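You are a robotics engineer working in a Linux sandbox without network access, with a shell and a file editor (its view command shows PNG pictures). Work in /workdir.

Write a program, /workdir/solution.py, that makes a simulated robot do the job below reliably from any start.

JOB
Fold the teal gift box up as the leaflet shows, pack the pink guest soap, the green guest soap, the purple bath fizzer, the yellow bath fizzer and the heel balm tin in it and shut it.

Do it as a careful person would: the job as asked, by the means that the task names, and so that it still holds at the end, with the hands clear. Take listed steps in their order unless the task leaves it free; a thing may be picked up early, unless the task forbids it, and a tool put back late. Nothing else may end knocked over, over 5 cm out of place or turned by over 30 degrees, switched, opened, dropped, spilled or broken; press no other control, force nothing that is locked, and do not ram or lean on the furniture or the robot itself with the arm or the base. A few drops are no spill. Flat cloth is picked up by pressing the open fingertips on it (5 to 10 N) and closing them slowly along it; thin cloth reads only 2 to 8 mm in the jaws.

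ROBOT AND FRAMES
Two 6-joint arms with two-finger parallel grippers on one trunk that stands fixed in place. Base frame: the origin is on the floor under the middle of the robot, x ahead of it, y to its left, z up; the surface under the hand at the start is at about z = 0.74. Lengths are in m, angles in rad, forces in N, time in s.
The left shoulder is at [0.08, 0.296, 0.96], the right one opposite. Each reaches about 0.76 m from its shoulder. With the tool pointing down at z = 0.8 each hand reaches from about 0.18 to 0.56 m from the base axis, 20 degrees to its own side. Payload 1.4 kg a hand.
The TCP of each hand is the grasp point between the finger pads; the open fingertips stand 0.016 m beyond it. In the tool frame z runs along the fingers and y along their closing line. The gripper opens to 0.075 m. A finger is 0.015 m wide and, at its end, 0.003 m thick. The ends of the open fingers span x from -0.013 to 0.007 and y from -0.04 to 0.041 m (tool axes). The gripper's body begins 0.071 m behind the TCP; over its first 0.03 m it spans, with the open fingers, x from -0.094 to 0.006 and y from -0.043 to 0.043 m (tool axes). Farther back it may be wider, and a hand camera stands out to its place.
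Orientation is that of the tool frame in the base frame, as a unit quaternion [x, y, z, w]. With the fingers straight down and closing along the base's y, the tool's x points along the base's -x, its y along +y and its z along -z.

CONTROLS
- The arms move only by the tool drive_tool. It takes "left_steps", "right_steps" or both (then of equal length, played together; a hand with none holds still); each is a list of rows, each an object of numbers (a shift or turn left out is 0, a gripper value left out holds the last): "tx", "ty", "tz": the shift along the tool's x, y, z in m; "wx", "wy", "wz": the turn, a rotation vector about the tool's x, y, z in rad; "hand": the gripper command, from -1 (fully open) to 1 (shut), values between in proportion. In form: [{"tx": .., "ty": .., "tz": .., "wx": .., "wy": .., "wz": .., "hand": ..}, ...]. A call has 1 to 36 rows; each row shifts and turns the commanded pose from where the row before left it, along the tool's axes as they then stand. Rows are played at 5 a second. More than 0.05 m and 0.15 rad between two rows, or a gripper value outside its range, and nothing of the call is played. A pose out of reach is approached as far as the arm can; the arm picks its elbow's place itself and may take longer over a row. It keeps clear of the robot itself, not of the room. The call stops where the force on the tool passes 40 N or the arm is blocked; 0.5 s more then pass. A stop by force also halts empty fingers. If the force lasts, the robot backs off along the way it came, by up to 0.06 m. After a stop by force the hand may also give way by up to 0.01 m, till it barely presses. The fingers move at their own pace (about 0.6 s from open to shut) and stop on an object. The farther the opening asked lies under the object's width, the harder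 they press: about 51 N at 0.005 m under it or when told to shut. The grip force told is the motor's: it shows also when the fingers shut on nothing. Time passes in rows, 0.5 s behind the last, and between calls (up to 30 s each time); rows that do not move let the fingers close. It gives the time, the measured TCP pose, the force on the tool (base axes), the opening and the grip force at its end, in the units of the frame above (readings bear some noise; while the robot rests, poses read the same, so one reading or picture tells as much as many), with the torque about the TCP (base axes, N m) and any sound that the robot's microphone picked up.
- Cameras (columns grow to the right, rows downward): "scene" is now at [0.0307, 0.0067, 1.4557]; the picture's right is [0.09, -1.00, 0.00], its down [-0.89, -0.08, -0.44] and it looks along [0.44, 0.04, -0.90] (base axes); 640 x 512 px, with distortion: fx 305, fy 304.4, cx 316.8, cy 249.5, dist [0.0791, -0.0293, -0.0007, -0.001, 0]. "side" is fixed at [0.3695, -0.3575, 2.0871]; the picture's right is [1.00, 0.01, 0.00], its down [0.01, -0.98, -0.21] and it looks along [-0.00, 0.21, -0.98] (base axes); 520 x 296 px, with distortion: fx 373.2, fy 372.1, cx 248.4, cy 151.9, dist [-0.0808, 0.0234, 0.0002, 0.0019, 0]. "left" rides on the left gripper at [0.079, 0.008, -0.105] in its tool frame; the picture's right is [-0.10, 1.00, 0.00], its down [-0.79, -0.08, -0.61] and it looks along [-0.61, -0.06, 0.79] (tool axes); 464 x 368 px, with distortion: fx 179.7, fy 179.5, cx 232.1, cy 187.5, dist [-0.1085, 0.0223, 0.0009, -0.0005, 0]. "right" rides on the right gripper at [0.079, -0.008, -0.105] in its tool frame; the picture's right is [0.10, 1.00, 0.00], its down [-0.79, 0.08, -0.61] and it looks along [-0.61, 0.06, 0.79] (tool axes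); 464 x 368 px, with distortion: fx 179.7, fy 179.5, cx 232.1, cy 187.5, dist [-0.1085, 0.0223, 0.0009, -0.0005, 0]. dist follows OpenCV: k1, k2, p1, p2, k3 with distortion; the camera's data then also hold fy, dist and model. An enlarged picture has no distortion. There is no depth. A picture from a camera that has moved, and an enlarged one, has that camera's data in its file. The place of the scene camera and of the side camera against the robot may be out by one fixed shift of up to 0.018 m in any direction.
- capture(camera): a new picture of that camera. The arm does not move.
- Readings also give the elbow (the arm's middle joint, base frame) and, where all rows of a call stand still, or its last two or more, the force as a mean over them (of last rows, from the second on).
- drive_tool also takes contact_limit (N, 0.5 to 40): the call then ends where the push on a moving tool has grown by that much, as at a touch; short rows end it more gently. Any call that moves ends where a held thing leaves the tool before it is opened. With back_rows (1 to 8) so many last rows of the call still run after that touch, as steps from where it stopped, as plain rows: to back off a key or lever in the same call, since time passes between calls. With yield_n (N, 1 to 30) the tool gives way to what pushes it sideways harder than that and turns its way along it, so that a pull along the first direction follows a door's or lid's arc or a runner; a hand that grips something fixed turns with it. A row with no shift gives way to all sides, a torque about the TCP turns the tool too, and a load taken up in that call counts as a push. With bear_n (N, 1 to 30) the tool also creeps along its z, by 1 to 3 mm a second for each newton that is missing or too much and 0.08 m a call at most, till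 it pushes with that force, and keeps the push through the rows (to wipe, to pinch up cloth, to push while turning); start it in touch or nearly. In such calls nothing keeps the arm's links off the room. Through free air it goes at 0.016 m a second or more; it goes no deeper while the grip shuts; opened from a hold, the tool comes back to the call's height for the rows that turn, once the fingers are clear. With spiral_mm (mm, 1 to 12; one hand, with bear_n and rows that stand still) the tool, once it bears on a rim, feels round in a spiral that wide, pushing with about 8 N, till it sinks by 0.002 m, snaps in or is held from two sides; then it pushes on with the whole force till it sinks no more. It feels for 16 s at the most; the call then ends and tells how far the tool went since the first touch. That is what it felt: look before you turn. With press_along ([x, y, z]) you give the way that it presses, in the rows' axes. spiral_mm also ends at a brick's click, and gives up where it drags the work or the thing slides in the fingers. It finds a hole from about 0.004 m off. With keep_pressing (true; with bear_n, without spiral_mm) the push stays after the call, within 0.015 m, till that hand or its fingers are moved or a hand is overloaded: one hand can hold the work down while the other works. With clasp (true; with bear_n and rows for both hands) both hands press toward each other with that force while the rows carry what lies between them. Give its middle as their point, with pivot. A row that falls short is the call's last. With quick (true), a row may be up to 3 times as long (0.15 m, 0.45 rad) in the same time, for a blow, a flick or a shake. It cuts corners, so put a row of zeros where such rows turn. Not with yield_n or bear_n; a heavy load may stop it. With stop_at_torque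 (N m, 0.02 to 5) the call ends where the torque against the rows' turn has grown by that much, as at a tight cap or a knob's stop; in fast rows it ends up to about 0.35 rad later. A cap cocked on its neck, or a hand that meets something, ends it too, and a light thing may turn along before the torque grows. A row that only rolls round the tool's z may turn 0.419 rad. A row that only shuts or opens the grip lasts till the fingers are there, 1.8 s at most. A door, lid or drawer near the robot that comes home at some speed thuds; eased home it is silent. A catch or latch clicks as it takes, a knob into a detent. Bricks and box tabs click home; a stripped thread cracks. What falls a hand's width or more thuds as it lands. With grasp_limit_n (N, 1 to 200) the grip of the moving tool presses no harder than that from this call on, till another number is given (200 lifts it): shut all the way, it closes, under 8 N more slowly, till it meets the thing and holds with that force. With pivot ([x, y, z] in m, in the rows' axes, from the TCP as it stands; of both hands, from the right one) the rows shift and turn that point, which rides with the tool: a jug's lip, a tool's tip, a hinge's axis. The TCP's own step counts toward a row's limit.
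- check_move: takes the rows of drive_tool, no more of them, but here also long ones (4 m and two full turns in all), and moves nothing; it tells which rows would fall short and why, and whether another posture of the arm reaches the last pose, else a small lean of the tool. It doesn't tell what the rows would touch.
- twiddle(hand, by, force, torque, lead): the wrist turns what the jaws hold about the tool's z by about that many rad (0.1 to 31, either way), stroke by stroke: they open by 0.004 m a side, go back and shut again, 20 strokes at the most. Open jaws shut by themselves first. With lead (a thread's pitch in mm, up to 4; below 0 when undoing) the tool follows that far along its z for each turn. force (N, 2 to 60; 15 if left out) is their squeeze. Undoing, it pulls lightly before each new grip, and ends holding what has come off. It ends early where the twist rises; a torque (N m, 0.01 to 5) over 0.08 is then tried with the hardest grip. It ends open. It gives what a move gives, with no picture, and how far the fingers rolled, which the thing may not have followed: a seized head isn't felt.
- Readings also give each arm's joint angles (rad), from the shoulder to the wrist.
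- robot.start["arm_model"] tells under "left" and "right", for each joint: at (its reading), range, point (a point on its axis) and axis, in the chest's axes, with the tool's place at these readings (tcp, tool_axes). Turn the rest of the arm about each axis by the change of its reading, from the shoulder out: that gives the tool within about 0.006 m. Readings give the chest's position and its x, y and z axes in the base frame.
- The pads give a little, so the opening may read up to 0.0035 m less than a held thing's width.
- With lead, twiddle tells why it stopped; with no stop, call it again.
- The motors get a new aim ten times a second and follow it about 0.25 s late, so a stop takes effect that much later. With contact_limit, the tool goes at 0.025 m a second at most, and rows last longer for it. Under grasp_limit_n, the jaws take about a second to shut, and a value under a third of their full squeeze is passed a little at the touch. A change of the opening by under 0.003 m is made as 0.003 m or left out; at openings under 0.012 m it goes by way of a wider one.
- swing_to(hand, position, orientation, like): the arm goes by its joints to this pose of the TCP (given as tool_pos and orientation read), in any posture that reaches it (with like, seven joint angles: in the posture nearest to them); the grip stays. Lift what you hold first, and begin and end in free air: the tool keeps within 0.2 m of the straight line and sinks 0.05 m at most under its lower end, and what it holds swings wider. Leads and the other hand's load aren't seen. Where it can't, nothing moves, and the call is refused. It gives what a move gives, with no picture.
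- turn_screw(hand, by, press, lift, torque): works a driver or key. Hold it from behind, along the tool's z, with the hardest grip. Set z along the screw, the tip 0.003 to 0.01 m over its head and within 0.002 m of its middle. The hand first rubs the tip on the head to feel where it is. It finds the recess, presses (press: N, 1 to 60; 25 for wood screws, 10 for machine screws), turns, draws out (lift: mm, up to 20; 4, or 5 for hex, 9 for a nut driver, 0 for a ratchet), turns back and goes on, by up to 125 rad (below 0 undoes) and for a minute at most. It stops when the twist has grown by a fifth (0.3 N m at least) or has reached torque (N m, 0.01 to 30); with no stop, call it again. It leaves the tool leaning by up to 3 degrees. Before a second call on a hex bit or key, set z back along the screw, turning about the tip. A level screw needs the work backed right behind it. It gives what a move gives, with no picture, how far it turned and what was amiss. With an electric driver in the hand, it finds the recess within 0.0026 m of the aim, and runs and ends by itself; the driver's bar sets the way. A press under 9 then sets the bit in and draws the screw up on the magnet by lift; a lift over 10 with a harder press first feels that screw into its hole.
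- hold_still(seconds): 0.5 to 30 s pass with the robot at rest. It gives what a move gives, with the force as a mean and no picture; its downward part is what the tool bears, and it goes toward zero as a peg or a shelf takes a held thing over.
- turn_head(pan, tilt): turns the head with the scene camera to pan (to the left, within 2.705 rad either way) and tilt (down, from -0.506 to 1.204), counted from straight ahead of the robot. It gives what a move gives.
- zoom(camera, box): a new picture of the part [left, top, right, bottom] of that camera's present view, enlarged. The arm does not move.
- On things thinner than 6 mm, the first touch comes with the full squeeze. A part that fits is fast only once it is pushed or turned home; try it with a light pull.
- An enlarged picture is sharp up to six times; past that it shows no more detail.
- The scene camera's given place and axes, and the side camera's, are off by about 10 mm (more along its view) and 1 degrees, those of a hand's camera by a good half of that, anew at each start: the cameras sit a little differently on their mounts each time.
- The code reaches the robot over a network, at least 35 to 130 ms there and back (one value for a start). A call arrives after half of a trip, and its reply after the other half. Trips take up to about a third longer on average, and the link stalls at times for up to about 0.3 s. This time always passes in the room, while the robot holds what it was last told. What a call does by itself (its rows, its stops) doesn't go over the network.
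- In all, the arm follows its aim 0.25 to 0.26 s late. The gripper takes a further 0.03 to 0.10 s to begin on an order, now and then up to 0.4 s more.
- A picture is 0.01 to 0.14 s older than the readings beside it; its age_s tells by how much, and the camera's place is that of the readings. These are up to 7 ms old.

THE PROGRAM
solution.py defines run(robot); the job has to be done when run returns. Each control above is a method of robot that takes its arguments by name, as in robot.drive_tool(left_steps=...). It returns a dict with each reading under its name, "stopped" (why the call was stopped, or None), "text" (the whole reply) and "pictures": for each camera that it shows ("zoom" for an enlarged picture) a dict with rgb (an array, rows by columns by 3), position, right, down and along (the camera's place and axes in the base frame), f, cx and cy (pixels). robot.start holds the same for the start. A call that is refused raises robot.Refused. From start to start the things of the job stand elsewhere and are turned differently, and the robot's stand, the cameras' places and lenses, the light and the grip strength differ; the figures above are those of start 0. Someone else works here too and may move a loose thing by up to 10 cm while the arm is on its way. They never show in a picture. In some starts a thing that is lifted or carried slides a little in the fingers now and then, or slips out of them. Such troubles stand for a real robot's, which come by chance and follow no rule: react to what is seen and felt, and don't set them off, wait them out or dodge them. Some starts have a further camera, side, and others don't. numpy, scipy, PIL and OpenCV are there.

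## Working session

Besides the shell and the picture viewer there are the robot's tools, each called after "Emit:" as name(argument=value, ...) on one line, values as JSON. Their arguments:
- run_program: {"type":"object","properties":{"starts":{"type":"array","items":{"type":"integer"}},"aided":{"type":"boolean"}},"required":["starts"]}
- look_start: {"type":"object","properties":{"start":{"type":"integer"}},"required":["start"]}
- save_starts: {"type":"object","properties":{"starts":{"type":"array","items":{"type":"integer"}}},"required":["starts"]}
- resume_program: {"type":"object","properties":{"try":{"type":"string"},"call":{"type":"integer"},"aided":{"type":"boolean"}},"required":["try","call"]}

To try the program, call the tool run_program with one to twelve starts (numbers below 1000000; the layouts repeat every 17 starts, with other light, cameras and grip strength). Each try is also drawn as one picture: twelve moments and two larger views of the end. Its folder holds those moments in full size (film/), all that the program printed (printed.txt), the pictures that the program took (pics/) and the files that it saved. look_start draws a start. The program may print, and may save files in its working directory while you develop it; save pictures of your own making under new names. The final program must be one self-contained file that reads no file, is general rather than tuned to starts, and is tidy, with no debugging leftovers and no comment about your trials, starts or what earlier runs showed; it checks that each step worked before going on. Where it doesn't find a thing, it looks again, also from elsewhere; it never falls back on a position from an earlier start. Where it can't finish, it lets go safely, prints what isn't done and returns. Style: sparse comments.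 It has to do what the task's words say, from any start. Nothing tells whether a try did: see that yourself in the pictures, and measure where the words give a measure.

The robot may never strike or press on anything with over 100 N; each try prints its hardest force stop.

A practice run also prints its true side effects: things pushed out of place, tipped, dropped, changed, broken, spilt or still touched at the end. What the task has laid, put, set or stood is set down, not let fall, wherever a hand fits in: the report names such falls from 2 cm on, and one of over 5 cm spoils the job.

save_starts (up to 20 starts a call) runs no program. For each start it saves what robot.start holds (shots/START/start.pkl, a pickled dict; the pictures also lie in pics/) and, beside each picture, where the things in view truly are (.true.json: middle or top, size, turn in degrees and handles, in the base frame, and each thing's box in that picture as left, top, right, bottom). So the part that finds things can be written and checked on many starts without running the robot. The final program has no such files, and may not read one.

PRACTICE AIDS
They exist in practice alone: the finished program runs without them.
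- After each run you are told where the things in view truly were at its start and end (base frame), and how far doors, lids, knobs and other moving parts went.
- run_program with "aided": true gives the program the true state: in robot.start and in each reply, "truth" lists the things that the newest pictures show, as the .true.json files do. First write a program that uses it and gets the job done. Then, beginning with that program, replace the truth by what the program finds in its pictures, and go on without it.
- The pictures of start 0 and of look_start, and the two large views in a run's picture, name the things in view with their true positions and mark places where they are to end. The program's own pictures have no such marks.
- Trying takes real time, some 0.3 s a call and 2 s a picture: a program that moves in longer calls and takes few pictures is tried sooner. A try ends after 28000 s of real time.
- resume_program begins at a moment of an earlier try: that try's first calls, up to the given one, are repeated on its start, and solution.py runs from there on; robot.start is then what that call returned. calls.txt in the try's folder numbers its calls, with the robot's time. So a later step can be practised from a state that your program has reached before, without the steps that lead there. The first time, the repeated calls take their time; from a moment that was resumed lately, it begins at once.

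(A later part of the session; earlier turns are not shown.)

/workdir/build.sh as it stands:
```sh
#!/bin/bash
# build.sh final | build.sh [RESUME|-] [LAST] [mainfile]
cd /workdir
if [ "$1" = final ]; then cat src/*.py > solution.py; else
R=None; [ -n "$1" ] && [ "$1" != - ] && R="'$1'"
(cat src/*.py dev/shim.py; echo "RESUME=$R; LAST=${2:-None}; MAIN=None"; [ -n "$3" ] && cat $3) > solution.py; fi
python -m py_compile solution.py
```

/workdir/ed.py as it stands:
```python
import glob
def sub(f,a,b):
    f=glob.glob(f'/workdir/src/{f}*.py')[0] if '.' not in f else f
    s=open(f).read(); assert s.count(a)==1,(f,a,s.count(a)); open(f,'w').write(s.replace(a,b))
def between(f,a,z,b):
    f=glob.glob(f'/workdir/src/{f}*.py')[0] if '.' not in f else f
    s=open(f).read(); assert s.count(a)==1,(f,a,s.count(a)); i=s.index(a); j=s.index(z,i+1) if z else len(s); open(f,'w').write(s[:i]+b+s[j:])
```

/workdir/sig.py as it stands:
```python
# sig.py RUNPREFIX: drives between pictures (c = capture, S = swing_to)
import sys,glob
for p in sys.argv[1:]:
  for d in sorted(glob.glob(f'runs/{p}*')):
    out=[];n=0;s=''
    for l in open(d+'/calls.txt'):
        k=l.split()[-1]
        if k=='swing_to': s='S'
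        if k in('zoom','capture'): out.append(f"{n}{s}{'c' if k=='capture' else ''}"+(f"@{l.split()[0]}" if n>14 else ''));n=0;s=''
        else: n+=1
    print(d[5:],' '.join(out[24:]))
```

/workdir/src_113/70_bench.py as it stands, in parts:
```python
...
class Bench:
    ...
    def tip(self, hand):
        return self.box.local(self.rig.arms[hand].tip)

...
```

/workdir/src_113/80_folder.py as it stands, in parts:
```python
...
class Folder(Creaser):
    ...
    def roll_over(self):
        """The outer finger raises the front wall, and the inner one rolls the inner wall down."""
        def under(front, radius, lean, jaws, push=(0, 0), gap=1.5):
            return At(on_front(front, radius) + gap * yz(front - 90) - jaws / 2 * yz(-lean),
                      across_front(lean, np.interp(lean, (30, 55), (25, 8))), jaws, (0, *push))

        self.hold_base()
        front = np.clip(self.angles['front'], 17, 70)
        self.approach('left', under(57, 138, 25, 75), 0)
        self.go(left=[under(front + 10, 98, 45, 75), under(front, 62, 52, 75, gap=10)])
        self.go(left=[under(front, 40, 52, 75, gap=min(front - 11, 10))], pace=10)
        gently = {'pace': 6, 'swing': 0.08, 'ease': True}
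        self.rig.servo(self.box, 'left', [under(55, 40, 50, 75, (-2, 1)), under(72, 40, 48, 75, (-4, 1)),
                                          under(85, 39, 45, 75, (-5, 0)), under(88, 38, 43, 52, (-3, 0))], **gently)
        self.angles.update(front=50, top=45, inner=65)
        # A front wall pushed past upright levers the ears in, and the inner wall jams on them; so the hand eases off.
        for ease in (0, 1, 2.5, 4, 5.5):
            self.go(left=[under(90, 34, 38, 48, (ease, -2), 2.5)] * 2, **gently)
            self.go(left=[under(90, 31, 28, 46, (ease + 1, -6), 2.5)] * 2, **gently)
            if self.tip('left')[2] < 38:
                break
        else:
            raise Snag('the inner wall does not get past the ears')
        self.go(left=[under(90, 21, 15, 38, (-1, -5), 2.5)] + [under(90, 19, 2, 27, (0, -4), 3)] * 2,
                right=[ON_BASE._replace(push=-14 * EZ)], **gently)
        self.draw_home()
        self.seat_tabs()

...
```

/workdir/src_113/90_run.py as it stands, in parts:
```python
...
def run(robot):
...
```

```bash
cd /workdir && python - <<'E'
import subprocess,re
out=subprocess.run('python ro.py -i 101 104 105 108 114 094 095 096 097 098',shell=True,capture_output=True,text=True).stdout
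for l in out.strip().split('\n'):
    name,_,rest=l.partition(' '); P=rest.split('|')
    js=[]
    for p in P:
        m=re.match(r'o(-?\d+),(-?\d+) F(-?\d+),(-?\d+) (-?\d+)/(-?\d+)/(-?\d+) e(\d+) i(-?\d+),(-?\d+)',p)
        if not m: continue
        oy,oz,Fy,Fz,f,t,i,e,iy,iz=map(int,m.groups())
        if Fz>=3 and (oz+iz)/2>=38 and t+i>85: js.append(f'z{(oz+iz)/2:.0f} iz{iz} F{Fz} f{f} way{f+t+i} e{e}')
    if js: print(name,' | '.join(js[:5]))
E
cat runs/107_start1013/printed.txt | tail -2 | cut -c1-500; head -8 runs/107_start1013/printed.txt
```

```text
101:208 z54 iz62 F6 f91 way181 e102 | z55 iz59 F11 f91 way187 e101 | z52 iz54 F17 f91 way200 e98
101:213 z54 iz62 F7 f92 way182 e102 | z55 iz59 F14 f92 way185 e102 | z52 iz54 F18 f91 way195 e99
101:216 z52 iz59 F6 f91 way185 e99 | z51 iz55 F11 f91 way193 e98
104:310 z44 iz54 F9 f91 way195 e97 | z44 iz54 F9 f91 way197 e96
104:311 z49 iz60 F11 f92 way185 e101 | z50 iz61 F14 f92 way186 e101 | z50 iz60 F16 f91 way187 e101 | z49 iz60 F17 f91 way190 e101
104:314 z44 iz55 F9 f91 way193 e97 | z44 iz54 F8 f91 way196 e97
104:317 z44 iz55 F8 f91 way192 e97 | z44 iz55 F8 f91 way193 e97
104:318 z44 iz54 F8 f91 way194 e100
104:322 z44 iz55 F8 f91 way193 e97 | z44 iz55 F10 f91 way195 e97
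104:323 z44 iz54 F6 f91 way195 e97 | z44 iz54 F8 f91 way196 e96
104:324 z42 iz52 F4 f90 way198 e94
105:311 z48 iz59 F7 f91 way189 e98
105:325 z46 iz57 F7 f91 way192 e97
105:326 z44 iz55 F5 f90 way195 e95
105:332 z48 iz64 F3 f92 way178 e101
105:335 z49 iz64 F5 f91 way178 e102 | z46 iz57 F7 f91 way193 e98
105:336 z43 iz54 F4 f90 way196 e94
105:349 z48 iz63 F3 f91 way177 e97
108:1013 z46 iz61 F4 f89 way181 e99
108:311 z48 iz63 F3 f88 way178 e95
108:351 z39 iz49 F4 f86 way204 e89
114:1037 z39 iz50 F3 f85 way199 e89 | z38 iz49 F6 f83 way202 e89
114:1039 z40 iz51 F3 f85 way202 e89 | z41 iz52 F4 f83 way201 e89 | z44 iz54 F8 f79 way195 e89 | z42 iz56 F3 f76 way189 e89 | z44 iz55 F9 f77 way195 e89
094:18 z58 iz63 F14 f92 way182 e112 | z58 iz61 F21 f92 way186 e111 | z58 iz59 F23 f92 way192 e109 | z57 iz58 F25 f92 way193 e109 | z52 iz52 F11 f90 way261 e90
094:26 z54 iz61 F7 f92 way179 e111 | z55 iz59 F14 f92 way183 e111 | z55 iz57 F20 f92 way188 e110 | z54 iz55 F21 f92 way195 e108 | z53 iz54 F23 f91 way195 e107
094:30 z54 iz62 F6 f92 way182 e102 | z56 iz60 F11 f91 way185 e102 | z54 iz55 F18 f91 way196 e99
094:31 z52 iz59 F5 f91 way184 e99 | z52 iz55 F9 f91 way193 e98
094:32 z53 iz60 F7 f91 way182 e102 | z55 iz59 F11 f91 way186 e102 | z53 iz55 F18 f91 way197 e100
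094:33 z51 iz58 F5 f91 way187 e98 | z50 iz54 F9 f91 way197 e97
094:37 z51 iz58 F3 f91 way186 e98 | z49 iz53 F8 f91 way196 e97
095:26 z52 iz60 F6 f91 way183 e100 | z54 iz58 F10 f91 way186 e100 | z52 iz53 F16 f91 way196 e98
096:18 z58 iz63 F13 f92 way182 e112 | z58 iz60 F21 f92 way187 e110 | z58 iz59 F23 f92 way193 e108 | z57 iz58 F23 f92 way194 e108 | z51 iz51 F8 f90 way264 e90
097:23 z52 iz59 F6 f91 way186 e105 | z54 iz58 F10 f91 way190 e103 | z52 iz54 F18 f91 way199 e101
098:18 z58 iz62 F14 f92 way182 e111 | z59 iz61 F21 f92 way186 e110 | z58 iz60 F24 f92 way192 e108 | z58 iz59 F24 f92 way193 e108
None
[('', None, [0.369, -0.204, 0.741]), (' inside', None, ''), (' wall top', 53.5, ''), (' inner wall', 53.9, ''), (' front wall', 90.9, ''), (' right front ear', 101.0, ''), (' back wall', 0.0, ''), (' right back ear', 86.5, ''), (' left back ear', 86.3, ''), (' left front ear', 101.0, ''), (' right side', 86.2, '')]
t: 447.8
left_tool_pos: [0.3591, -0.1179, 0.7822]
left_orientation: [-0.029, 0.961, -0.219, 0.168]
left_contact_force: [0.3, 1.8, 18.4]
left_torque: [-0.6, -0.06, 0.0]
left_grip_width: 0.0468
left_grasp_force: 3.9
left_joint angles: [0.88, 0.771, 0.0, 1.674, 0.136, 1.567, 0.939]
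```

```bash
cd /workdir && python - <<'E'
from ed import *
sub('80',"for ease in (0, 1, 2.5, 4, 5.5):","for ease in (0, 1, 2.5, 4):")
sub('80',"if self.tip('left')[2] < 38:","if self.tip('left')[2] < 42 + 2 * ease:")
E
./build.sh 114_start1039/mark_207 6
```

```text
(no output)
```

Emit:
resume_program(try="114_start1039", call=207, aided=true)

```text
start 1039: the program ran to its end; ended at 448 s after 34 calls; force stops 0; side effects: none; picture: runs/115_start1039/film.png
truly, at the start (base frame, m): teal gift box middle [0.42, -0.166, 0.741], turned 169.0 degrees; pink guest soap middle [0.31, 0.17, 0.753], turned -87.0 degrees; teal gift box inside top [0.42, -0.167, 0.743], turned 169.0 degrees; green guest soap middle [0.392, 0.088, 0.753], turned -87.0 degrees; purple bath fizzer middle [0.31, 0.088, 0.753], turned -90.0 degrees; yellow bath fizzer middle [0.392, 0.17, 0.753], turned -90.0 degrees; heel balm tin middle [0.472, 0.13, 0.753], turned -90.0 degrees; teal gift box right front ear middle [0.325, -0.039, 0.741], turned to -0.0 degrees (shut 90.0, open 0.0); teal gift box right side middle [0.305, -0.144, 0.741], turned to 0.0 degrees (shut 90.0, open 0.0); soap tray middle [0.39, 0.13, 0.745], turned -90.0 degrees; teal gift box front wall middle [0.44, -0.06, 0.741], turned to -0.0 degrees (shut 90.0, open 0.0); teal gift box wall top middle [0.445, -0.032, 0.741], turned to -0.0 degrees (shut 90.0, open 0.0); teal gift box inner wall middle [0.45, -0.004, 0.741], turned to -0.0 degrees (shut 90.0, open 0.0); teal gift box right back ear middle [0.286, -0.249, 0.741], turned to 0.0 degrees (shut 90.0, open 0.0); teal gift box back wall middle [0.4, -0.271, 0.741], turned to -0.0 degrees (shut 90.0, open 0.0); teal gift box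 left front ear middle [0.555, -0.081, 0.741], turned to -0.0 degrees (shut 90.0, open 0.0)
truly, at the end (base frame, m): teal gift box middle [0.379, -0.199, 0.742], turned 180.0 degrees; pink guest soap middle [0.31, 0.17, 0.753], turned -87.0 degrees; teal gift box inside top [0.379, -0.201, 0.743], turned 180.0 degrees; green guest soap middle [0.392, 0.088, 0.753], turned -87.0 degrees; purple bath fizzer middle [0.31, 0.088, 0.753], turned -90.0 degrees; yellow bath fizzer middle [0.392, 0.17, 0.753], turned -90.0 degrees; heel balm tin middle [0.472, 0.13, 0.753], turned -90.0 degrees; teal gift box left back ear middle [0.442, -0.28, 0.767], turned to 85.4 degrees (shut 90.0, open 0.0); teal gift box left side middle [0.471, -0.2, 0.767], turned to 89.6 degrees (shut 90.0, open 0.0); teal gift box back wall middle [0.379, -0.307, 0.742], turned to -0.0 degrees (shut 90.0, open 0.0); teal gift box left lid wing middle [0.485, -0.412, 0.742], turned to 0.0 degrees (shut 90.0, open 0.0); teal gift box right back ear middle [0.316, -0.28, 0.767], turned to 84.8 degrees (shut 90.0, open 0.0); teal gift box left front ear middle [0.442, -0.121, 0.767], turned to 89.6 degrees (shut 90.0, open 0.0); teal gift box lid middle [0.379, -0.409, 0.741], turned to 0.0 degrees (shut 90.0, open 0.0); teal gift box wall top middle [0.379, -0.121, 0.792], turned to 92.8 degrees (shut 90.0, open 0.0); teal gift box inner wall middle [0.379, -0.125, 0.767], turned to 86.4 degrees (shut 90.0, open 0.0)
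truly, parts that move: teal gift box right front ear turns from 90 (shut) to 0 (open) degrees: -0 at the start, -16.4 to 149.8 on the way, 89.6 at the end; teal gift box right side turns from 90 (shut) to 0 (open) degrees: 0 at the start, 0 to 143.8 on the way, 89.6 at the end; teal gift box front wall turns from 90 (shut) to 0 (open) degrees: -0 at the start, -0.1 to 91 on the way, 89.5 at the end; teal gift box wall top turns from 90 (shut) to 0 (open) degrees: -0 at the start, -0.3 to 97.1 on the way, 92.8 at the end; teal gift box inner wall turns from 90 (shut) to 0 (open) degrees: -0 at the start, -0 to 109.8 on the way, 86.4 at the end; teal gift box right back ear turns from 90 (shut) to 0 (open) degrees: 0 at the start, -16.7 to 146.8 on the way, 84.8 at the end; teal gift box back wall turns from 90 (shut) to 0 (open) degrees: -0 at the start, -0.6 to 1.4 on the way, -0 at the end; teal gift box left front ear turns from 90 (shut) to 0 (open) degrees: -0 at the start, -14.6 to 146.6 on the way, 89.6 at the end
6@241
```

```bash
cd /workdir; grep "roll_over\|draw_home\|click" runs/115_start1039/trace.txt | head -22 | cut -c1-150; python sig.py 106_start1010 106_start1005 106_start1006 106_start1007 109_start1027 113_start1035 | sed 's/\(^[^ ]*\).* 1 [56] 3 0/\1/'; awk '$1>480 && $4=="capture"{printf "%s ",$1}' runs/113_start1049/calls.txt; echo;  awk '$1>400 && $4=="capture"{printf "%s ",$1}' runs/106_start1010/calls.txt
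```

```text
#212 roll_over  l -12,122,41 e=-2,1,1 F=-2,3,2 w=75.2/0  
#213 roll_over  l -10,100,39 e=-0,1,2 F=-1,2,1 w=75.2/0  
#214 roll_over  l -10,87,55 e=-0,5,-7 F=-0,4,-1 w=75.2/0 front=40 
#215 roll_over  l -10,75,62 e=-0,5,-4 F=1,4,-4 w=75.2/0 front=61 
#216 roll_over  l -10,59,66 e=-0,-0,-0 F=-2,6,-2 w=75.2/0 front=88 ffe=92 nfe=91 
#217 roll_over  l -11,65,60 e=-1,-1,3 F=-3,7,2 w=51.6/2 front=91 ffe=96 nfe=96 top=50 
#218 roll_over  l -12,69,51 e=-2,4,0 F=0,2,2 w=47.6/0 front=84 inner=28 ffe=89 nfe=89 top=63 
#219 roll_over  l -11,69,40 e=-1,5,-3 F=-0,-1,4 w=45.2/2 front=86 inner=39 ns=88 top=78 
#220 roll_over  l -12,69,24 e=-2,-2,3 F=-1,2,5 w=26.8/2 r 2,-47,7 e=2,-2,3 F=1,-0,14 w=0.0/37 front=89 inner=57 ns=90 top=97 
#221 draw_home  l -14,69,14 e=-4,-2,-3 F=1,-2,3 w=26.4/2 inner=62 
#222 draw_home  l -16,82,14 e=-6,4,-3 F=-2,3,-1 w=8.4/47 [379,-199,0 t0] front=90 inner=110 top=70 
#233 seat_tabs  l -14,79,14 e=-4,1,-3 F=-0,-1,1 w=9.2/6 inner=96 top=84 heard: click, click
106_start1010 0 0 0 0 0 0 0 2c 3c 1 0 0 0 0 0 0 0 0 0 2c 3c 3c 1 3c 9 0 0 0 0 0 0 0 0 0 2c 3c 3c 1 3c 10 0 0 4c 11 0 3c 9 0 2c 9 0 2 5 8 15@604 2 10 0
106_start1005 3c 6 0 3c 9 0 3c 10 0 3c 10 0 3c 10 0 3c 10 2 5 8 15@491 2 10 0 5
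106_start1006 3c 9 0 5Sc 11 0 3c 10 0 3c 9 0 3c 9 0 3c 11 2 5 8S 16@550 2 9 0
106_start1007 0 0 0c 0 1 6 1 6 1 6 1 5 1 8 1 9 1 3 1 7 1 7 1 6 1 9 1 6 1 6 1 6 1 6 1 5 1 5 10 1 30@262 0 1 7 1 1 7 1 9 1 4 1 5 1 6 1 6 1 9 1 15@360 1 7 1 7 1 5 2 4 7 1 4 3 0 3c 11 0 4c 7 0 3c 10 0 4c 10 0 4c 11 0 4c 11 2 5 7 16@549 2 9 0
109_start1027 4c 11 0 4c 9 0 3c 3 0 4c 11 0 4c 11 0 4c 11 2 5 8 16@548 2 9 0
113_start1035 3c 9 0 3c 10 0 4c 9 0 3c 9 0 3c 3 0 4c 9 2 5 8 15@578 2 9 0
494 510 530 534 541 558 574 591 
442 446 460 464 468 474 496 500 504 510 528 545 559 
```

```bash
cd /workdir; ls src; wc -l src/*; cat src/50_things.py src/70_bench.py
```

```text
10_geometry.py
20_arm.py
30_view.py
40_box.py
50_things.py
60_rig.py
70_bench.py
75_crease.py
80_folder.py
85_packer.py
90_run.py
  117 src/10_geometry.py
  151 src/20_arm.py
   78 src/30_view.py
  204 src/40_box.py
  154 src/50_things.py
  185 src/60_rig.py
  172 src/70_bench.py
  152 src/75_crease.py
  369 src/80_folder.py
  151 src/85_packer.py
   48 src/90_run.py
 1781 total


TRAY = np.array([250.0, 170.0])


class Treat(NamedTuple):
    """Something to pack: its size, its colour (hue, leeway, least saturation), its place in the box, and how far
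    the hand leans to reach there."""
    name: str
    width: float
    length: float
    colour: tuple
    place: tuple
    lean: float


TREATS = (Treat('heel balm tin', 42, 42, None, (50, -26), 25),
          Treat('purple bath fizzer', 40, 40, (265, 25, 0.18), (0, -36), 18),
          Treat('yellow bath fizzer', 40, 40, (52, 10, 0.5), (-50, -26), 15),
          Treat('green guest soap', 36, 54, (90, 28, 0.18), (36, 29), 20),
          Treat('pink guest soap', 36, 54, (342, 24, 0.14), (-36, 29), 15))


class TopView:
    """A picture laid out on a level plane over the table: rows go along x, columns along y."""

    def __init__(self, view, pitch, height=0, low=(100, -750), high=(800, 550)):
        self.pitch, self.low = pitch, np.array(low, float)
        x, y = np.meshgrid(*(np.arange(a, b, pitch) for a, b in zip(low, high)), indexing='ij')
        self.points = np.dstack([x, y])
        uv, seen = view.project(ROOM.world(np.c_[x.ravel(), y.ravel(), np.full(x.size, height)]))
        uv[~seen] = -9
        self.rgb = cv2.remap(view.rgb, np.float32(uv).reshape(*x.shape, 2), None, cv2.INTER_LINEAR)

    def stencil(self, outlines, yaw, radius):
        n = int(radius / self.pitch)
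        mask = np.zeros((2 * n + 1, 2 * n + 1), np.float32)
        for outline in outlines:
            cells = np.asarray(outline) @ about(EZ, yaw)[:2, :2].T / self.pitch + n
            cv2.fillPoly(mask, [np.rint(cells[:, ::-1] * 16).astype(np.int32)], 1, shift=4)
        return mask

    def best_place(self, evidence, stencil, yaws, allowed=True):
        """The frame at which the stencil covers most of the evidence, and how much that is."""
        found = []
        for yaw in yaws:
            score = cv2.filter2D(np.float32(evidence), -1, stencil(yaw), borderType=cv2.BORDER_CONSTANT) * allowed
            found.append((Frame(*self.points.reshape(-1, 2)[score.argmax()], yaw), score.max()))
        return max(found, key=lambda f: f[1])


def oblong(size):
    return np.array([(1, 1), (1, -1), (-1, -1), (-1, 1)]) * size / 2


def spot_box(view, angles):
    top = TopView(view, 4)
    outlines = [(np.array(PANELS[name][3]) @ R.T[:2] + t)[:, :2] for name, (R, t) in fold(angles).items()]
    frame, score = top.best_place(1.0 * is_teal(top.rgb) - is_wood(top.rgb),
                                  lambda yaw: top.stencil(outlines, yaw, 350), range(-60, 61, 3))
    return frame if score > 0.6 * top.stencil(outlines, 0, 350).sum() else None


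def find_tin(view, low, high, least):
    """The tin's lid is a pale label with dark print, in a darker ring."""
    top = TopView(view, 1, 21, low, high)
    light = np.log(top.rgb.min(2) + 8)
    x, y = np.mgrid[-22:23, -22:23]
    radius, sector = np.hypot(x, y), np.degrees(np.arctan2(y, x)) % 360 // 45

    def mean(inner, outer, part=True):
        kernel = np.float32((radius >= inner) & (radius <= outer) & part)
        return cv2.filter2D(light, -1, kernel / kernel.sum())

    label = np.array([mean(13.5, 16.5, sector == k) for k in range(8)])
    ring = np.array([mean(18, 20.5, sector == k) for k in range(8)])
    score = np.minimum(label - ring, 0.5).mean(0) - label.std(0) + 2 * np.minimum(label.mean(0) - mean(0, 10), 0.08)
    cell = np.unravel_index(score.argmax(), score.shape)
    return Frame(*top.points[cell]) if score[cell] > least else None


def find_treat(view, treat, near, reach):
    """Where the treat lies, if that is within reach of the given place; its bearing is that of its length."""
    if treat.colour is None:
        return find_tin(view, near - reach - 22, near + reach + 22, 0.42 if reach > 30 else 0.25)
    low = near - reach - 35
    top = TopView(view, 1, 13, low, near + reach + 35)
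    rgb = np.minimum(cv2.blur(top.rgb, (3, 3)) / view.white, 1)
    hue, saturation, value = cv2.split(cv2.cvtColor(rgb, cv2.COLOR_RGB2HSV))
    wanted, leeway, least = treat.colour
    off_hue, strength, found = abs((hue - wanted + 180) % 360 - 180) / leeway, saturation / least * (value > 0.15), []
    core = opened((off_hue < 1) & (strength > 0.8), 5)
    # Overexposed parts fade, drift in hue, or burn out and leave a gap.
    for fade, drift, gap in ((1, 1, 1), (0.8, 1, 1), (0.6, 1.3, 1), (0.45, 1.9, 1), (0.2, 1.9, 1), (0.2, 1.2, 17),
                             (0, np.inf, 1)):
        mask = (off_hue < 1) & (strength > 1) | (value > 0.9) & (off_hue < drift) & (strength >= fade)
        mask = opened(1 - opened(~mask, gap), 5)
        for contour in cv2.findContours(mask, cv2.RETR_LIST, cv2.CHAIN_APPROX_NONE)[0]:
            middle, size, yaw = cv2.minAreaRect(np.float32(contour[:, 0, ::-1] + top.low))
            excess = np.sort(size) - (treat.width, treat.length)
            solid = cv2.contourArea(contour[::-1], True) > 0.9 * cv2.contourArea(cv2.convexHull(contour))
            if (solid and excess.min() > -6 and excess.max() < 20
                    and core[cv2.fillPoly(0 * mask, [contour], 1) > 0].mean() > 0.08):
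                yaw = (yaw + 90 * (size[1] > size[0]) + 90) % 180 - 90
                found.append((value[int(middle[0] - low[0]), int(middle[1] - low[1])] + fade / 2, *middle, yaw))
    return Frame(*max(found)[1:]) if found else None


def find_tray(view, near):
    top = TopView(view, 2, 6, near - 240, near + 240)
    pale = np.where(is_wood(top.rgb) | is_teal(top.rgb), -1, 1) * top.rgb.any(2)

    def stencil(yaw):
        return 2 * top.stencil([oblong(TRAY)], yaw, 180) - top.stencil([oblong(TRAY + 30)], yaw, 180)

    allowed = np.linalg.norm(top.points - near, axis=2) < 130
    frame, _ = top.best_place(pale, stencil, range(-88, 90, 4), allowed)
    frame, score = top.best_place(pale, stencil, frame.yaw + np.arange(-2, 2.1, 0.5), allowed)
    return frame if score > 0.8 * abs(stencil(0)).sum() else None


class FreeTable(TopView):
    """Where the table is bare but for the box and the tray, and where other teal things are, as on the leaflet."""

    def __init__(self, view, box, tray):
        super().__init__(view, 4)
        smooth = cv2.blur(self.rgb, (3, 3))
        covered = np.zeros(smooth.shape[:2], np.uint8)
        for frame, outline in [(box, panel[3]) for panel in PANELS.values()] + [(tray, oblong(TRAY))]:
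            corners = ROOM.local(frame.world(np.c_[outline, np.zeros(len(outline))]))
            cells = [np.int32(self.cell(corner)[::-1]) for corner in corners]
            cv2.fillPoly(covered, [np.array(cells)], 1)
            cv2.polylines(covered, [np.array(cells)], True, 1, 7)
        self.blocked = opened(~(is_wood(smooth) & (blueness(smooth) < -0.17)) & (covered == 0), 4)
        self.room = self.pitch * cv2.distanceTransform(1 - self.blocked, cv2.DIST_L2, 5)
        self.teal = grown((blueness(self.rgb) > 0.1) & (covered == 0), 5) & self.blocked

    def decoys(self, view):
        corners = ROOM.world(np.c_[oblong(200) + (400, 0), np.zeros(4)])
        cells = (1000 * corners[:, :2] - self.low)[:, ::-1] / self.pitch
        warp = cv2.getPerspectiveTransform(np.float32(cells), np.float32(view.project(corners)[0]))
        return cv2.warpPerspective(self.teal, warp, view.rgb.shape[1::-1])

    def cell(self, point):
        cell = np.rint((np.array(point[:2]) - self.low) / self.pitch).astype(int)
        return tuple(np.clip(cell, 0, np.array(self.rgb.shape[:2]) - 1))

    def place_for_tray(self, tray, least_y):
        """A place for the tray at least so far left, with room for the hand at its left rim, and easy to reach."""
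        stencil = self.stencil([oblong(TRAY + (20, 70)) + (0, 25)], tray.yaw, 210)
        overlap = cv2.filter2D(np.float32(self.blocked), -1, stencil)
        cost = overlap + np.linalg.norm(self.points - (min(tray.at[0], 470), least_y), axis=2)
        cost[self.points[..., 1] < least_y] = np.inf
        return Frame(*self.points.reshape(-1, 2)[cost.argmin()], tray.yaw)


SIGHTS = {'right': [((370, -250, 130), tool(0, 0, 200)), ((310, -370, 70), tool(0, 25, 250)),
                    ((440, -370, 70), tool(0, 0, 110)), ((420, -180, 70), tool(90, 20, 200)),
                    ((310, -170, 60), tool(0, 30, 270)), ((460, -200, 60), tool(0, 0, 270)),
                    ((380, -70, 70), tool(90, 30, 270)), ((400, -170, 70), tool(180, 10, 150))],
          'left': [((385, -70, 100), tool(-45, 20, 135)), ((310, -50, 70), tool(0, 25, 90)),
                   ((440, -60, 70), tool(-90, 30, 180)), ((370, -140, 70), tool(-60, 35, 200)),
                   ((395, 20, 70), tool(0, 0, 150)), ((345, -115, 70), tool(-50, 30, 60))]}


class Bench:
    """What is known of the table, and the looking that keeps it up to date."""

    def __init__(self, rig):
        self.rig = rig
        self.box, self.angles, self.loose = None, dict.fromkeys(PANELS, 0.0), {}
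        self.tray, self.table, self.spots = None, None, {}
        self.origin = np.zeros(2)
        self.holding = set()

    def find_box(self):
        """Finds the flat blank and, by its known shape, corrects the scene camera's place and colours."""
        rig = self.rig
        rig.park(*HANDS)
        for pan, tilt in ((-0.2, 1.05), (-0.5, 0.95), (0.2, 0.95)):
            rig.call('turn_head', pan=pan, tilt=tilt)
            self.box = spot_box(rig.overview(), self.angles)
            if self.box:
                rig.balance_on_box('scene', rig.scene)
                view = rig.zoom(self.corners(), 50)
                self.fit(view)
                if fit_camera(view, self.box) is not None:
                    rig.scene_shift = view.moved
                    return
        raise Stuck('the flat teal box is not in sight')

    def calibrate(self, hand):
        """Learns where the hand truly is from what its camera sees of its own fingers and of the flat blank."""
        rig, arm = self.rig, self.rig.arms[hand]
        for shift in ((0, 0, 0), (30, 0, 10), (-20, 20, 20)):
            box, misses, closeups, tips = self.box, [], [], None
            arm.forget()
            for i, (point, R) in enumerate(SIGHTS[hand]):
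                rig.travel(ROOM, hand, At(point, R, 75 if i < 3 else 0).shifted(shift), 60)
                view = rig.hand_view(hand)
                rig.balance_on_box(hand, view)
                spread = fit_camera(view, box)
                if spread is not None:
                    spread += np.diag(np.repeat([0.0007, 0.003], 3)) ** 2
                    misses.append(np.linalg.norm(arm.learn(arm.camera_basis(view), view.moved, spread)[:3]))
                if i < 3:
                    closeups.append(View(rig.call('zoom', camera=hand, box=[140, 115, 324, 235])['pictures']['zoom']))
                if i == 2 and (tips := fingertips(closeups)) is not None:
                    arm.learn_seat(closeups[-1], tips)
            offset = 1000 * arm.offset(arm.q)[0][:2]
            rig.park(hand)
            self.look()
            if tips is not None and len(misses) >= 4 and max(misses) < 0.009 and self.box.apart(box) < 3:
                self.origin += offset / len(HANDS)
                return
        raise Stuck(f'the {hand} hand cannot get its bearings on the box')

    def before_robot(self, x, y, yaw):
        """A frame at this place as the arms reckon it."""
        return Frame(*self.origin + (x, y), yaw)

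    def corners(self):
        placed = fold(self.angles)
        return self.box.world(np.vstack([corners @ placed[name][0].T + placed[name][1] for name, corners, *_ in FACES]))

    def clearance(self):
        return self.box.local(self.corners())[:, 2].max() + 35

    def compare(self, view):
        return BoxFit(view, self.box, self.angles, self.loose, self.table.decoys(view) if self.table else 0)

    def fit(self, view, creases=(), doubt=np.inf):
        fit = self.compare(view)
        fit.refine(16, 3)
        fit.refine(8, 3)
        if len(creases) > 1:
            fit.scan(creases[:2], 15)
        for blur in (4, 2):
            for name in creases:
                fit.scan([name], 3)
            fit.refine(blur)
        worst = max([4 * fit.doubt['x'], 4 * fit.doubt['y']] + [fit.doubt[name] for name in creases[:1]])
        if fit.misfit() > 0.02 or worst > doubt:
            return False
        self.box, self.angles = fit.state()
        return True

    def look(self, *ranges):
        """Finds the box anew, searching each crease named in ranges between two angles. Where that fails, the
        hands that hold nothing get out of the way for a wider look."""
        rig, creases = self.rig, [name for name, *_ in ranges]
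        self.loose.update({name: bounds for name, *bounds in ranges})
        if self.fit(rig.zoom(self.corners(), 35), creases, 3):
            return
        rig.park(*(hand for hand in HANDS if hand not in self.holding), height=self.clearance())
        if self.fit(rig.zoom(self.corners(), 60), creases):
            return
        for self.box in (self.box, spot_box(rig.overview(), self.angles) or self.box):
            if self.fit(rig.zoom(self.corners(), 100), creases + [name for name in self.loose if name not in creases]):
                return
        raise Stuck('the box cannot be made out')

    def find_treats(self, near, reach):
        self.rig.park('left', height=95)
        view = self.rig.zoom(ROOM.world([np.r_[near, 0]]), reach)
        for treat in TREATS:
            self.spots[treat] = find_treat(view, treat, near, reach) or self.search(treat)

    def search(self, treat):
        """Looks for a treat all over the table, then down into the box and round it with the left hand."""
        rig = self.rig
        for near in np.array([(x, y) for y in (80, -180, 340, -440) for x in (330, 580)]):
            spot = find_treat(rig.zoom(ROOM.world([np.r_[near, 0]]), 170), treat, near, 140)
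            if spot and not self.table.blocked[self.table.cell(spot.at)]:
                return spot
        for near in (self.box.at[:2] + (0, 40), np.array([400, 60]), np.array([400, 220])):
            rig.travel(ROOM, 'left', At(np.r_[near, 130], tool(-30, 20, 150), 75), 130)
            spot = find_treat(rig.hand_view('left'), treat, near, 130)
            rig.park('left')
            if spot:
                return spot
        raise Stuck(f'the {treat.name} is not in sight')

    def find_tray(self, near):
        self.rig.park('left', height=95)
        for shift in ((0, 0), (0, -100), (0, 100), (100, 0), (-100, 0)):
            self.tray = find_tray(self.rig.zoom(ROOM.world([np.r_[near + shift, 0]]), 240), near + shift)
            if self.tray:
                return
        raise Stuck('the tray is not in sight')

    def go(self, **arguments):
        self.rig.go(self.box, **arguments)

    def tip(self, hand):
        return self.box.local(self.rig.arms[hand].tip)

    def approach(self, hand, at, gap=60, height=None):
        """Brings a hand along its fingers to a waypoint in free air, after a glance that the box is still there."""
        rig, hover = self.rig, at.backed(gap)
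        rig.park(*set(HANDS) - self.holding - {hand}, height=max(self.clearance(), 95) if hand == 'left' else 95)
        rig.travel(self.box, hand, hover, height or self.clearance())
        if self.compare(rig.zoom(self.corners(), 35)).misfit() > 0.02:
            self.look()
            rig.travel(self.box, hand, hover, height or self.clearance())
        if gap:
            self.go(**{hand: [at.backed(15), at]})
        rig.settle(hand)

    def release(self):
        self.rig.let_go(*sorted(HANDS, key=lambda hand: hand in self.holding))
        self.holding = set()

    def persist(self, trouble, done, attempt, *ranges, tries=4):
        """Repeats an attempt, and a look at what came of it, till the thing is done."""
        for _ in range(tries):
            if done():
                return
            try:
                attempt()
            except Snag:
                self.release()
                self.rig.park('left', height=95)
            self.look(*ranges)
        if trouble and not done():
            raise Stuck(trouble)
```

```bash
cd /workdir; cat src/85_packer.py src/90_run.py; cat build.sh
```

```text
class Packer(Bench):
    """Moves the treats and their tray."""

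    def survey(self):
        near = np.array([450, 130])
        view = self.rig.zoom(ROOM.world([np.r_[near, 0]]), 230)
        seen = [spot.at[:2] for treat in TREATS if (spot := find_treat(view, treat, near, 230))]
        self.find_tray(np.median(seen or [near], axis=0))
        self.tray_home = self.tray
        self.table = FreeTable(self.rig.overview(), self.box, self.tray)
        self.find_treats(self.tray.at[:2], 150)

    def tray_reach(self):
        """How far the tray spreads to either side of its middle."""
        return abs(self.tray.R[1, :2]) @ TRAY / 2

    def make_room(self):
        least = self.origin[1] + self.tray_reach() + 20
        if self.tray.at[1] < least - 12:
            self.slide_tray(self.table.place_for_tray(self.tray, least))

    def put_tray_back(self):
        self.find_tray(self.tray.at[:2])
        if self.tray.apart(self.tray_home) > 30:
            most = self.tray_home.at[1] - self.tray_reach() - 100
            self.persist('the box is in the way of the tray', lambda: self.box.at[1] < most + 8,
                         lambda: self.push_box(most))
            self.slide_tray(self.tray_home)

    def push_box(self, to_y):
        at = At((0, 84, 33), tool(-90, 42, 90), 70)
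        self.approach('left', at.shifted(15 * EY), 45)
        self.box = self.box.moved(0, to_y - self.box.at[1])
        self.go(left=[at, at, at.backed(80)], pace=10)

    def slide_tray(self, place):
        """Takes the tray by its left rim, on the line of the move through its middle."""
        rig = self.rig
        for _ in range(4):
            tray = self.tray
            place = Frame(*place.at[:2], tray.yaw + (place.yaw - tray.yaw + 90) % 180 - 90)
            if tray.apart(place) < 25:
                return
            quarter = round(tray.yaw / 90)
            half_x, half_y = np.roll(TRAY, quarter) / 2
            start, end = tray.moved(0, 0, -90 * quarter), place.moved(0, 0, -90 * quarter)
            dx, dy, _ = start.local(end.world([0, 0, 0]))
            at = At((np.clip(half_y * dx / (dy or 1), 45 - half_x, half_x - 45), half_y - 2, 5), tool(0, 15), 24)
            try:
                rig.travel(start, 'left', at.shifted(25 * EZ))
                rig.settle('left')
                rig.go(start, left=[at] * 2 + [at._replace(jaws=0)] * 6, pace=8, grip=30)
                rig.go(end, left=[at._replace(jaws=0)] * 3 + [at] * 3 + [at.shifted(60 * EZ)], pace=8, swing=0.04)
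            except Snag:
                self.release()
            self.find_tray((tray.at + place.at)[:2] / 2)
        raise Stuck('the tray does not come along')

    def astray(self):
        """The treats that are not at their places, those in the box first."""
        off = [treat for treat in TREATS if np.linalg.norm(self.spots[treat].at - self.box.moved(*treat.place).at) > 12]
        return sorted(off, key=lambda treat: self.wall_distance(self.spots[treat].at) > 0)

    def wall_distance(self, point):
        """How far a point of the table lies outside the box's walls."""
        return (abs(self.box.local(ROOM.world(point))[:2]) - (91.5, 79)).max()

    def pack(self):
        missed = {}
        for _ in range(16):
            box, tray = self.box.at[:2], self.tray.at[:2]
            self.find_treats((box + tray) / 2, np.linalg.norm(box - tray) / 2 + 100)
            if not self.astray():
                return
            treat = self.astray()[0]
            try:
                self.look()
                lean = self.pick(treat, missed)
                self.put(treat, lean)
            except Snag:
                self.set_down()
        raise Stuck(f'the {treat.name} is not in the box')

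    def grasp(self, treat, spot):
        """The grip within reach that leaves the fingers most room, and how far it leans."""
        def room(bearing):
            hand = Frame(*spot.at[:2], bearing)
            fingers = [hand.moved(x, side * (treat.width / 2 + 12)).at for side in (-1, 1) for x in (-5, 12)]
            gaps = [np.linalg.norm(finger - self.spots[other].at) - other.length / 2
                    for finger in fingers for other in TREATS if other != treat]
            gaps += [abs(self.wall_distance(finger)) - 8 for finger in fingers]
            return min(gaps + [self.table.room[self.table.cell(hand.moved(30, 0).at)] - 45, 12])

        arm, options = self.rig.arms['left'], []
        for bearing in range(-105, 76, 15) if treat.width == treat.length else (spot.yaw - 180, spot.yaw):
            for lean in sorted(range(-10, 40, 4), key=lambda lean: abs(lean - treat.lean - 2)):
                at = At(spot.at + 8.5 * EZ, tool(bearing, lean, bearing + 180), treat.width + 20)
                if arm.reaches(ROOM, at):
                    options.append((0.3 * abs(lean - treat.lean) + 0.03 * abs(bearing + 25) - room(bearing), at, lean))
                    break
        if not options:
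            raise Stuck(f'the {treat.name} is out of reach')
        return min(options, key=lambda option: option[0])[1:]

    def pick(self, treat, missed):
        """Where the hand camera does not find the treat, the scene camera has to see it there a second time."""
        rig, spot = self.rig, self.spots[treat]
        rig.travel(ROOM, 'left', self.grasp(treat, spot)[0].shifted(60 * EZ))
        rig.settle('left')
        seen = find_treat(rig.hand_view('left'), treat, spot.at[:2], 18)
        if not seen and np.linalg.norm(missed.get(treat, ROOM).at - spot.at) > 5:
            missed[treat] = spot
            raise Snag('it is not where it was')
        at, lean = self.grasp(treat, seen or spot)
        rig.go(ROOM, left=[at.shifted(60 * EZ), at.shifted(22 * EZ)])
        rig.settle('left')
        rig.go(ROOM, left=[at] * 2 + [at._replace(jaws=0)] * 7, pace=10, grip=12)
        self.check_hold(treat)
        return lean

    def check_hold(self, treat):
        if abs(self.rig.opening('left') - treat.width) > 8:
            raise Snag('it is not in the hand')

    def put(self, treat, lean):
        """Carries the treat low, lifts it over the front wall and sets it down."""
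        rig, bearing = self.rig, -30 * (treat.width == treat.length)
        at = At(np.r_[treat.place, 7.5], tool(bearing, max(lean, treat.lean - 8), bearing + 180), 0)
        start = At(self.box.local(rig.goals['left'].point), self.box.R.T @ rig.goals['left'].turn, 0)
        low = start.shifted(35 * EZ)
        before_wall = low.shifted(-max(low.point[1] - 135, 0) * EY)
        self.go(left=[low, before_wall, before_wall.shifted(35 * EZ), at.shifted(70 * EZ)], pace=20)
        self.check_hold(treat)
        self.go(left=[at.shifted(28 * EZ)], pace=20)
        rig.settle('left')
        self.check_hold(treat)
        self.go(left=[at.shifted(height * EZ) for height in (18, 10, 4, 1, 0, 0)])
        free = at._replace(jaws=treat.width + 8)
        self.go(left=[free] * 3 + [free.shifted(20 * EZ), free.shifted(80 * EZ)])

    def set_down(self):
        """Lowers whatever the left hand still holds till it rests, and lets go."""
        rig = self.rig
        if rig.opening('left') > 12 and rig.goals['left'].jaws == 0:
            here = ROOM.local(rig.arms['left'].tip)
            way = [At(np.r_[here[:2], z], rig.goals['left'].turn) for z in np.arange(here[2], 8, -10)]
            with suppress(Snag):
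                rig.servo(ROOM, 'left', way, most=4)
        self.release()


class Job(Folder, Packer):
    def get_ready(self):
        self.find_box()
        self.origin = np.zeros(2)
        for hand in HANDS:
            self.calibrate(hand)
        self.survey()

    def steps(self):
        return [('find the box and the treats', self.get_ready),
                ('make room for folding', self.make_room),
                ('fold the sides up', self.fold_sides),
                ('fold the ears in', self.fold_ears),
                ('raise the front wall', self.raise_front),
                ('roll the inner wall over and lock its tabs', self.lock_front),
                ("fold the lid's wings and flap up", self.fold_lid),
                ('raise the back wall', self.raise_back),
                ('pack the treats', self.pack),
                ('shut the lid', self.shut_lid),
                ('put the tray back', self.put_tray_back)]

    def work_through(self, step):
        """A step that snags between its own attempts is taken up again from where things stand."""
        for _ in range(2):
            try:
                return step()
            except Snag:
                self.set_down()
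        step()


def run(robot):
    job = Job(Rig(robot))
    steps = job.steps()
    try:
        while steps:
            job.work_through(steps[0][1])
            steps.pop(0)
        print('The box is folded, packed and shut.')
    except (Snag, Stuck, robot.Refused) as trouble:
        print(f'Stopped: {trouble}. Not done: ' + '; '.join(name for name, _ in steps) + '.')
        job.set_down()
    try:
        job.rig.park(*HANDS)
    except Snag as trouble:
        print(f'The hands are not parked: {trouble}.')
#!/bin/bash
# build.sh final | build.sh [RESUME|-] [LAST] [mainfile]
cd /workdir
if [ "$1" = final ]; then cat src/*.py > solution.py; else
R=None; [ -n "$1" ] && [ "$1" != - ] && R="'$1'"
(cat src/*.py dev/shim.py; echo "RESUME=$R; LAST=${2:-None}; MAIN=None"; [ -n "$3" ] && cat $3) > solution.py; fi
python -m py_compile solution.py
```

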